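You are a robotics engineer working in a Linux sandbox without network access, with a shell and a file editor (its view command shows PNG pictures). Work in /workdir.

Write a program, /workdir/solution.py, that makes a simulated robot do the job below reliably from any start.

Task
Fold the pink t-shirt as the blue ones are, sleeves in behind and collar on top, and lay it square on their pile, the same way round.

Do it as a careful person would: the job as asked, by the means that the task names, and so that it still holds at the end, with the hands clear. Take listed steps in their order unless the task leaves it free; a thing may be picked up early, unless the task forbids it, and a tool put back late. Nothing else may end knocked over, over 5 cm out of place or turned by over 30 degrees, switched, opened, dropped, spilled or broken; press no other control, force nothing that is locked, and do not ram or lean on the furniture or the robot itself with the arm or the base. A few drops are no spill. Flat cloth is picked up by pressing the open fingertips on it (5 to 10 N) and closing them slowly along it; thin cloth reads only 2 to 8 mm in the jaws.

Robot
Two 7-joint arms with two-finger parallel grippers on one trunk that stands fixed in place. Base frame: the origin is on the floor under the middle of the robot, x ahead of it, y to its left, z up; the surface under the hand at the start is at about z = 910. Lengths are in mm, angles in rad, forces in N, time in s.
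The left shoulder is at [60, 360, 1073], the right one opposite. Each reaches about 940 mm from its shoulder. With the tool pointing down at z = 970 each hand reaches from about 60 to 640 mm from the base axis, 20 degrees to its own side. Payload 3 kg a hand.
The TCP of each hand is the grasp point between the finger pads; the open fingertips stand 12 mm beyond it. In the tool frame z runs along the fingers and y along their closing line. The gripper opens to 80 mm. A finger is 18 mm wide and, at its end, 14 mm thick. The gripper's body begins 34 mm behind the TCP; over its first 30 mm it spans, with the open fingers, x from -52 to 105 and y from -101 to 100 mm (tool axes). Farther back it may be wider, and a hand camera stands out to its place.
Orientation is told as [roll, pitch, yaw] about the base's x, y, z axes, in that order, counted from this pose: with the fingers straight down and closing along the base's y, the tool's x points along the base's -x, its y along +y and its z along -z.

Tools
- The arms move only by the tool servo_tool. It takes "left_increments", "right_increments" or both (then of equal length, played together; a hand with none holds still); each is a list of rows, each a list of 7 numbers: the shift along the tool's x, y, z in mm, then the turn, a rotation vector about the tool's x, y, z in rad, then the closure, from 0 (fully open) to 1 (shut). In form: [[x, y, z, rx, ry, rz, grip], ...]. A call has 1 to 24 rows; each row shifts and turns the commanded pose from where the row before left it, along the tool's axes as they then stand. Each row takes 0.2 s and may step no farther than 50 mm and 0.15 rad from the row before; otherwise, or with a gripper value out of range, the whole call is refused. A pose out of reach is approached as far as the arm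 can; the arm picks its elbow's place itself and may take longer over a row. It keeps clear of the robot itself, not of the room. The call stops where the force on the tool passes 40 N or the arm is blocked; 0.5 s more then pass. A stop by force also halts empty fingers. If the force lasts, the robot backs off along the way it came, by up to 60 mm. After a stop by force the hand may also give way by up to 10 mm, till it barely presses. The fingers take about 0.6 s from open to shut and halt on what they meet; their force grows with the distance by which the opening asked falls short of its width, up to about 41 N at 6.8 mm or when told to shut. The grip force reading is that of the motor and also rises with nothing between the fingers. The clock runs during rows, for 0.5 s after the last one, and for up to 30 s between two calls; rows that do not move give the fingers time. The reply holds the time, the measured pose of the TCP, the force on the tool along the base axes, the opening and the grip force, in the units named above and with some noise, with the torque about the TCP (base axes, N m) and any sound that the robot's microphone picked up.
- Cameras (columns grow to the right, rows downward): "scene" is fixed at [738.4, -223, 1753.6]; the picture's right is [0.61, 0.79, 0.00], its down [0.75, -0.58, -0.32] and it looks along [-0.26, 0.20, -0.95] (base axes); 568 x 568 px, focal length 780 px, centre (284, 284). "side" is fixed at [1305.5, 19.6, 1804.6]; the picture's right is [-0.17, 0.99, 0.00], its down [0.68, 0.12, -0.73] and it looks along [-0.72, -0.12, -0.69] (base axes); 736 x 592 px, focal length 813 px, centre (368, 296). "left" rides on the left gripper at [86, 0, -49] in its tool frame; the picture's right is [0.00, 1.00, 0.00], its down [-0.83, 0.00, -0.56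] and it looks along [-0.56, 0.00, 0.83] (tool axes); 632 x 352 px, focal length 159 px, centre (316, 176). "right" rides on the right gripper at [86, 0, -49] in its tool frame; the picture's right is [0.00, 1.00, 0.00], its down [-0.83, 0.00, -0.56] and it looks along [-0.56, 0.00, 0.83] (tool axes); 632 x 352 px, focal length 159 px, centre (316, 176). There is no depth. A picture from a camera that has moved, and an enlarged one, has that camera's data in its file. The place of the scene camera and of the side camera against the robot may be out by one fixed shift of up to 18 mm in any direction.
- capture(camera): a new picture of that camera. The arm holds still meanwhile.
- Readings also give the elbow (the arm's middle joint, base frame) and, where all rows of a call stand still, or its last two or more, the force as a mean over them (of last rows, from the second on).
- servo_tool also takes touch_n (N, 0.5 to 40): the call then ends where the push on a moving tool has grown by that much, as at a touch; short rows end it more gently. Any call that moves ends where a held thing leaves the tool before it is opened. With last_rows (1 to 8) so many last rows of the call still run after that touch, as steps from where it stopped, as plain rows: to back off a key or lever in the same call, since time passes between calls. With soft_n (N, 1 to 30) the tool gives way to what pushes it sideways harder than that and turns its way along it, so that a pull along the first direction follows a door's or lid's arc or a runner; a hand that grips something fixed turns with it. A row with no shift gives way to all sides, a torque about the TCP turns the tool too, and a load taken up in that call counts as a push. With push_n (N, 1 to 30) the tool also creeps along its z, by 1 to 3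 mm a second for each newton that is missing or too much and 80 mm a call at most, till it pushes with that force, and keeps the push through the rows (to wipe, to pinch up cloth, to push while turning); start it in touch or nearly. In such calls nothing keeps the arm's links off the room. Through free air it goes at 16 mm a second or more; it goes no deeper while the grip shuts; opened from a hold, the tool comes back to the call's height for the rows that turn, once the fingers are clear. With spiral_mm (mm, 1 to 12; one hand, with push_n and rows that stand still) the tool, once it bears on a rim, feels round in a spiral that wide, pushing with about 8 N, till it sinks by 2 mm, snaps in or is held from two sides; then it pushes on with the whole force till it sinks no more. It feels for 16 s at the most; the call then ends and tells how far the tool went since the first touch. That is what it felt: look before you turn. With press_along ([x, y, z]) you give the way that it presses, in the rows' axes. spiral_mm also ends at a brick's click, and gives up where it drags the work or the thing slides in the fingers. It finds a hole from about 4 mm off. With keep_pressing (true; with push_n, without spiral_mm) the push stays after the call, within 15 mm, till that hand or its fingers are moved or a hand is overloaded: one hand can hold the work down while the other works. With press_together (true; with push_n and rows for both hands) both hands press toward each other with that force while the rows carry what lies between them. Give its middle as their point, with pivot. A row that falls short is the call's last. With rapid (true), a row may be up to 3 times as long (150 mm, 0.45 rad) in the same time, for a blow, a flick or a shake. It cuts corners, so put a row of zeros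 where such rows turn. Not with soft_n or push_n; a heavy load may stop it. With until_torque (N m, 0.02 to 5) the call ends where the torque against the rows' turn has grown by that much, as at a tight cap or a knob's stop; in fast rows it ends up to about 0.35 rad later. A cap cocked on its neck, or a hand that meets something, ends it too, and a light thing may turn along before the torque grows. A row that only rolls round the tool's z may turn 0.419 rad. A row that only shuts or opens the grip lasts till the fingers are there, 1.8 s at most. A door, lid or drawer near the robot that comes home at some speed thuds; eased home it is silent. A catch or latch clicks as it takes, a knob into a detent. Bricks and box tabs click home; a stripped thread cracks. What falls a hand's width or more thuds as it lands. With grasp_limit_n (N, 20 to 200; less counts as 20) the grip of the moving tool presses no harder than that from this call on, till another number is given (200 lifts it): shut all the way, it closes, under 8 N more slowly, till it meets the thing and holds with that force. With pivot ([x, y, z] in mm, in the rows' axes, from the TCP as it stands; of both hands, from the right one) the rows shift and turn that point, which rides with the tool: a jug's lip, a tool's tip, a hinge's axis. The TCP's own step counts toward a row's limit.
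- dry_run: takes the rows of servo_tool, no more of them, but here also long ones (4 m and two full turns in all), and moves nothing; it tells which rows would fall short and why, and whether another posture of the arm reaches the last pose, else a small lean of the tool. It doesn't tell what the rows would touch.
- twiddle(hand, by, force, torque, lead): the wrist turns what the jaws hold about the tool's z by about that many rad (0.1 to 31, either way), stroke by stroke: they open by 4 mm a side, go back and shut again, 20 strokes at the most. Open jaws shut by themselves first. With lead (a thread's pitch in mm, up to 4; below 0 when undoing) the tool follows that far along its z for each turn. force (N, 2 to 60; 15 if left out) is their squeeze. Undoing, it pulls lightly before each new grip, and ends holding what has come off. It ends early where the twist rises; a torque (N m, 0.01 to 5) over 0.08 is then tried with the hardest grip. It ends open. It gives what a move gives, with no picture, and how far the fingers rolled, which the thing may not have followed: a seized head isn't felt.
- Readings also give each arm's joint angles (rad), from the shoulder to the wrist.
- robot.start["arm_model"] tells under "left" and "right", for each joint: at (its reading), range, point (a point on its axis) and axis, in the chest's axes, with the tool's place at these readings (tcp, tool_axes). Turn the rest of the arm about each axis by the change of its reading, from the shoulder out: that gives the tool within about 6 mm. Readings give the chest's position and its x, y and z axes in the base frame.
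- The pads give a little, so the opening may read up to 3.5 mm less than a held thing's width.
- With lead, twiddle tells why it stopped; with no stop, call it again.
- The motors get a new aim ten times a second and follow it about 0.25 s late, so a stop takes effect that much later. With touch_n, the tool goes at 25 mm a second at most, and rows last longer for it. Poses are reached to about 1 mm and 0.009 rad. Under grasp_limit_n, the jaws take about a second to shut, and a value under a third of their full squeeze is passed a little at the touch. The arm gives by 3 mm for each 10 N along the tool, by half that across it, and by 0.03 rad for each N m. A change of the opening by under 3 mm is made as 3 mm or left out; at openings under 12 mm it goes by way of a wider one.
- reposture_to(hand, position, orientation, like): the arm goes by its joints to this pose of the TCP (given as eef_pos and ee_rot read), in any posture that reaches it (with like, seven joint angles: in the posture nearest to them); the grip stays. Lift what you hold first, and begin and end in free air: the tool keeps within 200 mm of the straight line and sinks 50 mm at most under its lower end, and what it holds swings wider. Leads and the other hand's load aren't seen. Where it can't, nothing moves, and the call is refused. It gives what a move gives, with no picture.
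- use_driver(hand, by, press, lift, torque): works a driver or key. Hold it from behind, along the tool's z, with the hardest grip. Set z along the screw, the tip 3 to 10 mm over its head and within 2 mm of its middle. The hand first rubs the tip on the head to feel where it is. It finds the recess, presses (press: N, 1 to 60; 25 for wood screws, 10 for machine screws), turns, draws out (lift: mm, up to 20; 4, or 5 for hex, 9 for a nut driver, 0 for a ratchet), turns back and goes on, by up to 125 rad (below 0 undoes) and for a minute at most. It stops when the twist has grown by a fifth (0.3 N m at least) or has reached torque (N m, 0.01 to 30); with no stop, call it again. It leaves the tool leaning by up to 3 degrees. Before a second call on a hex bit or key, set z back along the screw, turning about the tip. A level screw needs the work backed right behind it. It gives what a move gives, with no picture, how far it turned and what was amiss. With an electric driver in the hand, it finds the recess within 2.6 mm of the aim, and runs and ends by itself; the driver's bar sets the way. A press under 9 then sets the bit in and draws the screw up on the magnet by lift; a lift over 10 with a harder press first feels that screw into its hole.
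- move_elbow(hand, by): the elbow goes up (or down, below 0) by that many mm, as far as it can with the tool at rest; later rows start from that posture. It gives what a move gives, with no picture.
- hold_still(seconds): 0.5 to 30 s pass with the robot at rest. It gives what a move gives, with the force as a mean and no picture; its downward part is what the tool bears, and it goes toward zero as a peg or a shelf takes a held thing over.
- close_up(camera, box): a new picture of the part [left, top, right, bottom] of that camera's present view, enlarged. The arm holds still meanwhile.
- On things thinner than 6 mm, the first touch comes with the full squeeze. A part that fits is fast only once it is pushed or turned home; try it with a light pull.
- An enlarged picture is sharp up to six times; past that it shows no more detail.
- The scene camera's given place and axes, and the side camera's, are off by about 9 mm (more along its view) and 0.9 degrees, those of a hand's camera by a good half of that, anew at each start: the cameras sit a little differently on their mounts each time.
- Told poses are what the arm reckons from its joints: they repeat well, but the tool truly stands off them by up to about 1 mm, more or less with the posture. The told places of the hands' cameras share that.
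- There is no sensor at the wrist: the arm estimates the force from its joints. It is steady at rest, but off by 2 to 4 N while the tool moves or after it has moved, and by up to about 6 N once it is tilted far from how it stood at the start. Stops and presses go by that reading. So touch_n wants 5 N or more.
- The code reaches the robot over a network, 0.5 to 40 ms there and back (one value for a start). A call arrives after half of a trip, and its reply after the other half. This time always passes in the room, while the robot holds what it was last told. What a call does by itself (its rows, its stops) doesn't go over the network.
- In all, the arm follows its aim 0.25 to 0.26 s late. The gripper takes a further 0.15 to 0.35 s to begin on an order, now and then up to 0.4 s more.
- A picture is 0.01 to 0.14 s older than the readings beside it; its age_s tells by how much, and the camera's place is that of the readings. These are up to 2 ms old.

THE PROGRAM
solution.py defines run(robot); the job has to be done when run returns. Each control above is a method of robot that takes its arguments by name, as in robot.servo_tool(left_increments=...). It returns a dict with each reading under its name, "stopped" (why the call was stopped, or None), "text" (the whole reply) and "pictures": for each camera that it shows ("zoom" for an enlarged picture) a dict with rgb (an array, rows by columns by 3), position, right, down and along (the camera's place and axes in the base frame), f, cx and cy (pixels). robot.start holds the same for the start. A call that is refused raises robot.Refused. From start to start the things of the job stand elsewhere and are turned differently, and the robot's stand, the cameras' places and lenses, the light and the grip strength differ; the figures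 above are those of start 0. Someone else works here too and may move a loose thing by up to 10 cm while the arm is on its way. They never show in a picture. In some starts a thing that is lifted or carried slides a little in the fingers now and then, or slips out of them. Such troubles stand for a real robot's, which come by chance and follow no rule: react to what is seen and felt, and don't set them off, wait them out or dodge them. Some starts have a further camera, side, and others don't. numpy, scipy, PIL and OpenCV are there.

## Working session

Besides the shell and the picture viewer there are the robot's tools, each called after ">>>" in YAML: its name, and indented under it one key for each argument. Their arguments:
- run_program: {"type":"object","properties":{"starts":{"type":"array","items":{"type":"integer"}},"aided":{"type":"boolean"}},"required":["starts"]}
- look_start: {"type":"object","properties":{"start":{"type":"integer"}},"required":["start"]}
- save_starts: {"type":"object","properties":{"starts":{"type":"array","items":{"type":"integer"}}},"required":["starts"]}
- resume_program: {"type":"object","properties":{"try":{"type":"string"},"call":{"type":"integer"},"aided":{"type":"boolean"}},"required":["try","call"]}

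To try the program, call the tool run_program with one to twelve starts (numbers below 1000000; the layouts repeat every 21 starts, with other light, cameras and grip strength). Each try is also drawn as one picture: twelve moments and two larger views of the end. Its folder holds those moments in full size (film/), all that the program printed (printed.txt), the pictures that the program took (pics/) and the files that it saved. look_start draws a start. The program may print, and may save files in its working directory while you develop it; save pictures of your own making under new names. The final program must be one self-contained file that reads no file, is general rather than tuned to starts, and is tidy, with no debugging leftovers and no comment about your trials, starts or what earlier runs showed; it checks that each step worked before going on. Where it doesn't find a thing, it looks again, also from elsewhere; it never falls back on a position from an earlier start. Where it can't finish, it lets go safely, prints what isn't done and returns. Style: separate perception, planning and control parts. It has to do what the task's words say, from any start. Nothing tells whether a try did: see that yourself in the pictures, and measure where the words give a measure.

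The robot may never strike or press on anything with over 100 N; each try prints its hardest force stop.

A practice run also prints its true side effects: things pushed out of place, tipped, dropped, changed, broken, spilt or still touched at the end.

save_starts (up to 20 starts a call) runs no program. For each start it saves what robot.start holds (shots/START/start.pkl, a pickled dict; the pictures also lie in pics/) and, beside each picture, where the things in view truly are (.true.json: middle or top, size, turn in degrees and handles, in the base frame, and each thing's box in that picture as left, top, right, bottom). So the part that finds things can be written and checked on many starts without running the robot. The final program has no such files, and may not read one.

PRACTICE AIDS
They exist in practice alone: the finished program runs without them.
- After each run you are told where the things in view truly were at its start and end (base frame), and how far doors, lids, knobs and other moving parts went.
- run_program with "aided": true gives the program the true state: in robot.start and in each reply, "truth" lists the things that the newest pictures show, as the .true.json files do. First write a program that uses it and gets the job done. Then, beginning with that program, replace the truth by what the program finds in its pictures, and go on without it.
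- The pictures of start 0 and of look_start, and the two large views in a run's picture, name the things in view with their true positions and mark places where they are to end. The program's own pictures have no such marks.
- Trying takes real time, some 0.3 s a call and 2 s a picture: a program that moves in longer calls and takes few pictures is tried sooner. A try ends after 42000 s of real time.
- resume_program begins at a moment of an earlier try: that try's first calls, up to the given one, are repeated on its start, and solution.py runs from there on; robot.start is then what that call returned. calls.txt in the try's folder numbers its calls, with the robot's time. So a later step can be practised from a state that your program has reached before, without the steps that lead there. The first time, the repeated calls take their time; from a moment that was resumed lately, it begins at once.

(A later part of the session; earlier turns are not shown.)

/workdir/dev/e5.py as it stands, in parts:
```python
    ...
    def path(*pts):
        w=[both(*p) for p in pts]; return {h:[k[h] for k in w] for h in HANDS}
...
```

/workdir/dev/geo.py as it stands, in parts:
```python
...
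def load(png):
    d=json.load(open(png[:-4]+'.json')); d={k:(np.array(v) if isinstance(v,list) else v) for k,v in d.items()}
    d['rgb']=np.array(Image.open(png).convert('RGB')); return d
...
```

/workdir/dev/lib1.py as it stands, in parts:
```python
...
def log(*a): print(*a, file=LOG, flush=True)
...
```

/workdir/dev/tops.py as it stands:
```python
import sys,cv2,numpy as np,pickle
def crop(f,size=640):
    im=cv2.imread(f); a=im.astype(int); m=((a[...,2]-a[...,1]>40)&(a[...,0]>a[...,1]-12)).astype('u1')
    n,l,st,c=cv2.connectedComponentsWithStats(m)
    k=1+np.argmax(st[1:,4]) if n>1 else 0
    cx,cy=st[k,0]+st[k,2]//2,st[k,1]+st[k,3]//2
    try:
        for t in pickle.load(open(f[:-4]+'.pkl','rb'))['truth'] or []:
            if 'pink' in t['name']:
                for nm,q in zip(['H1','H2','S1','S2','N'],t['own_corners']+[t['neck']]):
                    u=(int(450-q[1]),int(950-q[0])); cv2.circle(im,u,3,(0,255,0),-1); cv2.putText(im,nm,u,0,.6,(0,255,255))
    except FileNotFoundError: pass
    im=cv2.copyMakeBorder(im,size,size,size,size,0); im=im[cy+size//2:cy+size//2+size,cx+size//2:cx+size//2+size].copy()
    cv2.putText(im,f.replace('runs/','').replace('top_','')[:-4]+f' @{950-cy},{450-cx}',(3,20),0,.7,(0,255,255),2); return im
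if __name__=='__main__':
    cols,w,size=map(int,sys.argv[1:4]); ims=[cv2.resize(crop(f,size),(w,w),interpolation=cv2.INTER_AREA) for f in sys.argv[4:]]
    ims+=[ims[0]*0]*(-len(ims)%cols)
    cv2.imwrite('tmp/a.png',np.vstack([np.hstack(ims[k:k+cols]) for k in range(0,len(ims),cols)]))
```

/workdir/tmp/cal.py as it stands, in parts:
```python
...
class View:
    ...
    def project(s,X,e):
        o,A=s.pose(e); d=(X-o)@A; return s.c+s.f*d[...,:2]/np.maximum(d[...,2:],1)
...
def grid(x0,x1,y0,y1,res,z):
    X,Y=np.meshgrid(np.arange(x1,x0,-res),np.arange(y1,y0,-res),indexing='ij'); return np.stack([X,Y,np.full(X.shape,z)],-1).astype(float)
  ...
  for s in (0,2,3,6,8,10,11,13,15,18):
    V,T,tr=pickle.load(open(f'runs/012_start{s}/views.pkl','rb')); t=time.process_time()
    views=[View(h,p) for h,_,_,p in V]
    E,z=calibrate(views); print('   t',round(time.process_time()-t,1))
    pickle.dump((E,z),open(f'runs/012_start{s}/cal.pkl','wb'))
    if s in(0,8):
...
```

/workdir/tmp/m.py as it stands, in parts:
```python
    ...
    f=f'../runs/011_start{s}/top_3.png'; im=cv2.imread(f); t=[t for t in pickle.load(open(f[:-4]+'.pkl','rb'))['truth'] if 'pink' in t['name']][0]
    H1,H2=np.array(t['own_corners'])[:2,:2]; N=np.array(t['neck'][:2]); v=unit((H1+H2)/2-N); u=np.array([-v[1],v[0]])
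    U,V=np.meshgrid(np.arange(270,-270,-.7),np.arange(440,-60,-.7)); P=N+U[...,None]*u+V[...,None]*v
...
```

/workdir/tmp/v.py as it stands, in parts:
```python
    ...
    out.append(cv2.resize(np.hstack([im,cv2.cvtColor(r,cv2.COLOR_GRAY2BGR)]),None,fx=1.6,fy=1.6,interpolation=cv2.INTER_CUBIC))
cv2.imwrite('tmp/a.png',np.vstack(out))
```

View /workdir/tmp/c8.png

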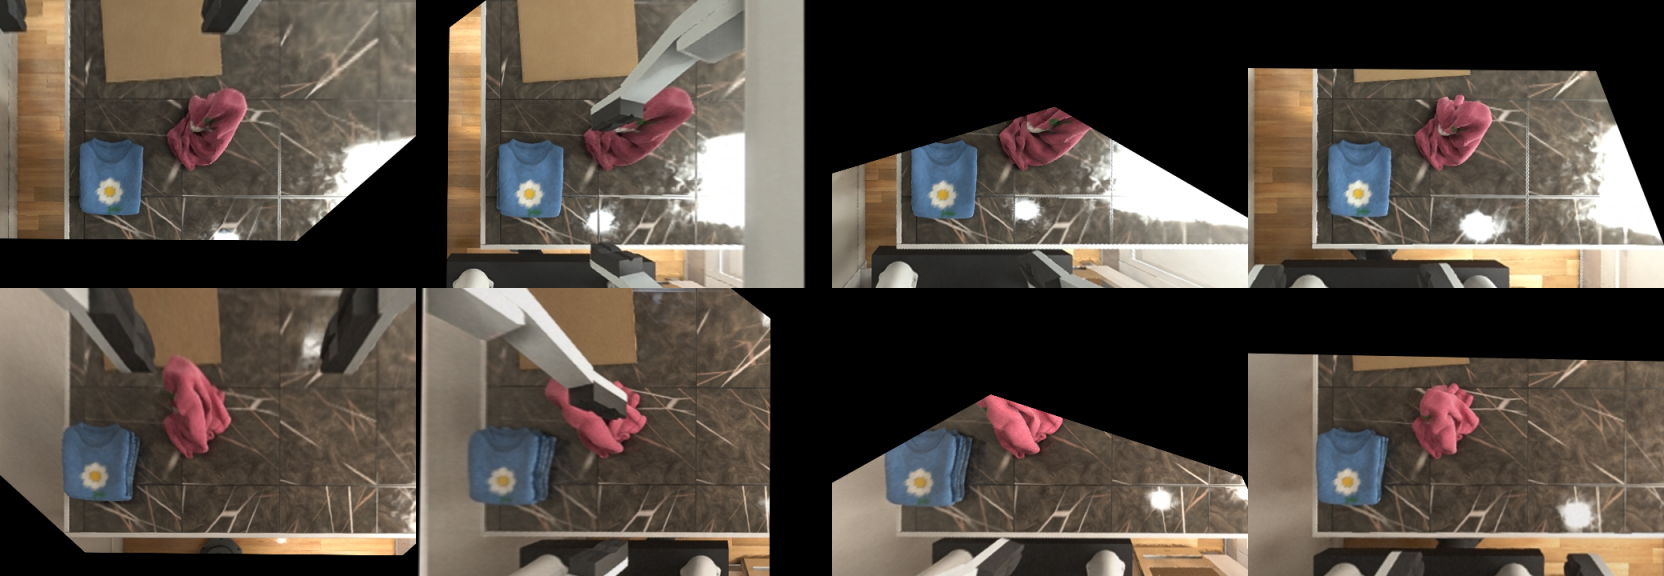

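```bash
cd /workdir; cat > tmp/h.py <<'E'
import sys; sys.path.insert(0,'tmp')
from cal import *
o=[];o2=[]
for s in (0,2,6,8,10,11,13,18):
    V,T,tr=pickle.load(open(f'runs/012_start{s}/views.pkl','rb')); E,z=pickle.load(open(f'runs/012_start{s}/cal.pkl','rb'))
    pk=[t for t in tr if 'pink' in t['name']][0]; bl=[t for t in tr if 'blue' in t['name']][0]
    for h,c,zz,out,half in(('right',pk['centre'],912,o,170),('left',bl['centre'],950,o2,170)):
        G=grid(c[0]-half,c[0]+half,c[1]-half,c[1]+half,1,zz); im=np.zeros(G.shape,'u1')
        for p in [[v[3] for v in V if v[0]==h][-1]]+T[h]:
            v=View(h,p); uv=v.project(G,E[h]).astype('f4'); ok=(uv[...,0]>0)&(uv[...,0]<631)&(uv[...,1]>0)&(uv[...,1]<351)
            im[ok]=cv2.remap(v.rgb,uv[...,0],uv[...,1],1)[ok]
        im=im[...,::-1].copy(); px=lambda q:(int(c[1]+half-q[1]),int(c[0]+half-q[0]))
        if h=='right':
            for q in pk['own_corners']+[pk['neck']]: cv2.circle(im,px(q),2,(0,255,0),-1)
        else:
            a=np.radians(bl['yaw']); u=np.array([np.cos(a),np.sin(a)]); w=np.array([-u[1],u[0]])
            cv2.polylines(im,[np.array([px(c[:2]+u*i*94.5+w*j*114.5) for i,j in((1,1),(1,-1),(-1,-1),(-1,1))])],True,(0,255,0))
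        cv2.putText(im,str(s),(5,20),0,.7,(0,255,255),2); out.append(im)
cv2.imwrite('tmp/a.png',np.vstack([np.hstack(o[:4]),np.hstack(o[4:]),np.hstack(o2[:4]),np.hstack(o2[4:])]))
E
python3 tmp/h.py
```

```text
(no output)
```

View /workdir/tmp/a.png

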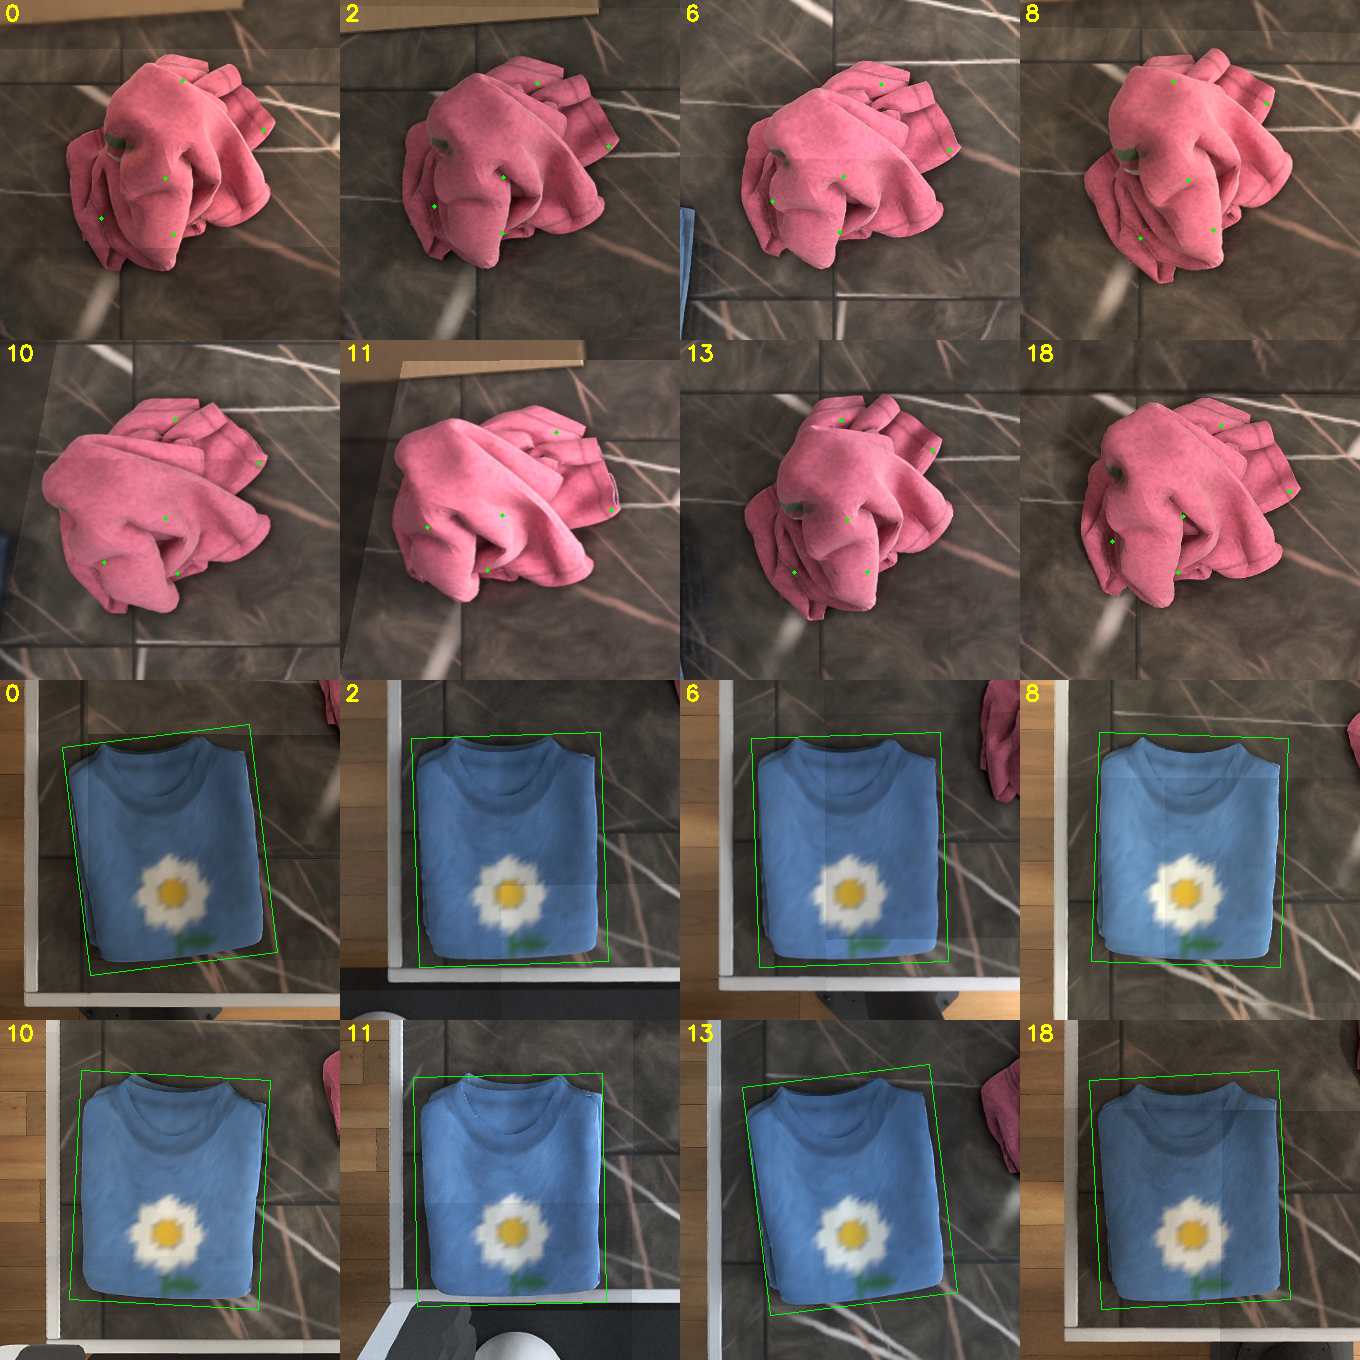

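```bash
cd /workdir; ls runs/0{06,07,10,11}_*/top_*.png | wc -l; python3 dev/tops.py 4 400 520 runs/011_start{0,1,4,9,10,11,16,17}/top_1.png $(ls runs/011_start*/top_1b.png | head -4)
```

```text
107
```

View /workdir/tmp/a.png

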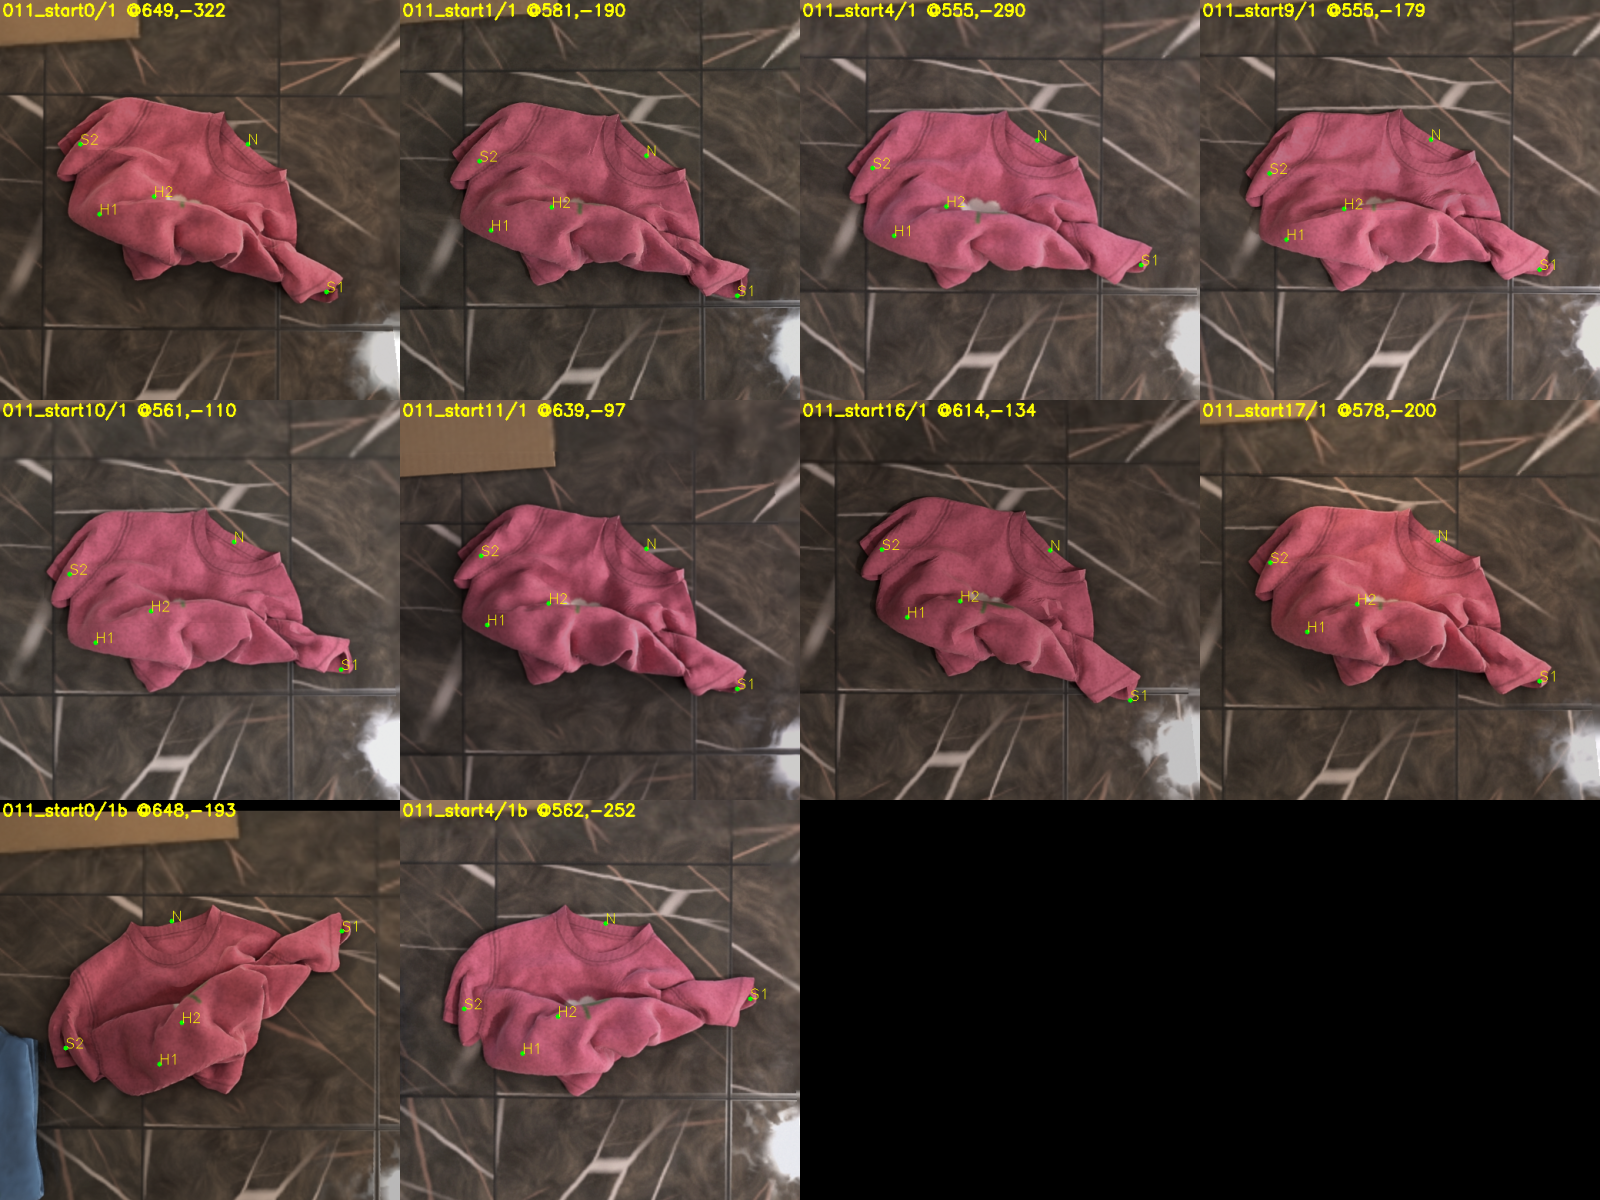

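```bash
cd /workdir; cat > tmp/p.py <<'E'
import numpy as np, cv2, pickle, glob, sys
from scipy import ndimage as ni
X1,Y1=950,450
def outline(im):
    a=np.log(cv2.GaussianBlur(im,(0,0),1).astype('f4')+3); s=a[...,0]-a[...,1]+0.8*(a[...,2]-a[...,1])
    s0=np.median(s[im.max(2)>0]); core=(s>s0+0.4)&(a[...,0]>a[...,2]+.1); s1=np.median(s[core])
    m=(s>(s0+s1)/2)&(a[...,0]>a[...,2]+.05)
    m=cv2.morphologyEx(m.astype('u1'),cv2.MORPH_OPEN,np.ones((3,3)))
    cs,_=cv2.findContours(m,cv2.RETR_EXTERNAL,cv2.CHAIN_APPROX_NONE)
    c=max(cs,key=cv2.contourArea)[:,0].astype(float); c=np.c_[X1-c[:,1],Y1-c[:,0]]; c=ni.gaussian_filter1d(c,1.5,axis=0,mode='wrap')
    d=np.r_[0,np.cumsum(np.linalg.norm(np.diff(np.r_[c,c[:1]],axis=0),axis=1))]; t=np.arange(0,d[-1],1.0)
    c=np.stack([np.interp(t,d,np.r_[c[:,k],c[0,k]]) for k in(0,1)],1)
    if np.sum(c[:,0]*np.roll(c[:,1],-1)-c[:,1]*np.roll(c[:,0],-1))<0: c=c[::-1]
    return c,(s0,s1)
def turn(C,k):
    a=C-np.roll(C,k,0); b=np.roll(C,-k,0)-C
    return np.arctan2(a[:,0]*b[:,1]-a[:,1]*b[:,0],(a*b).sum(1))
def band(im,C):
    S=ni.gaussian_filter1d(C,4,axis=0,mode='wrap'); t=np.roll(S,-3,0)-np.roll(S,3,0); t/=np.linalg.norm(t,axis=1)[:,None]; n=np.c_[-t[:,1],t[:,0]]
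    P=S[:,None]+n[:,None]*np.arange(0,36)[None,:,None]
    g=np.log(im[...,0].astype('f4')+im[...,1]+im[...,2]+10)
    B=cv2.remap(g,(Y1-P[...,1]).astype('f4'),(X1-P[...,0]).astype('f4'),1)
    B=ni.gaussian_filter(B,(4,0.8),mode=('wrap','nearest'))
    val=np.minimum(np.roll(B,4,1),np.roll(B,-4,1))-B
    return B,val
if __name__=='__main__':
    o=[]
    for f in sys.argv[1:]:
        im=cv2.imread(f)[...,::-1].copy(); C,ss=outline(im); B,val=band(im,C); st=val[:,7:21].max(1)
        out=im[...,::-1].copy()
        for p,v in zip(C[::2],st[::2]):
            if v>0.025: cv2.circle(out,(int(Y1-p[1]),int(X1-p[0])),2,(0,255,0) if v>0.05 else (255,200,0),-1)
        T=turn(C,12)
        for i in np.nonzero((T==ni.maximum_filter1d(T,25,mode='wrap'))&(T>0.55))[0]: cv2.putText(out,'%.0f'%np.degrees(T[i]),(int(Y1-C[i,1]),int(X1-C[i,0])),0,.5,(0,255,255),1)
        c=(C.min(0)+C.max(0))/2; out=cv2.getRectSubPix(out,(540,540),(Y1-c[1],X1-c[0])); cv2.putText(out,f[5:-4]+' %.2f %.2f'%ss,(3,15),0,.5,(255,255,255)); o.append(out)
    o+=[o[0]*0]*(-len(o)%3); cv2.imwrite('tmp/a.png',np.vstack([np.hstack(o[k:k+3]) for k in range(0,len(o),3)]))
E
python3 tmp/p.py runs/011_start{11,4,10,16,17,0}/top_2.png runs/011_start0/top_1.png runs/011_start1/top_3.png runs/007_start10/top_2.png
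```

```text
(no output)
```

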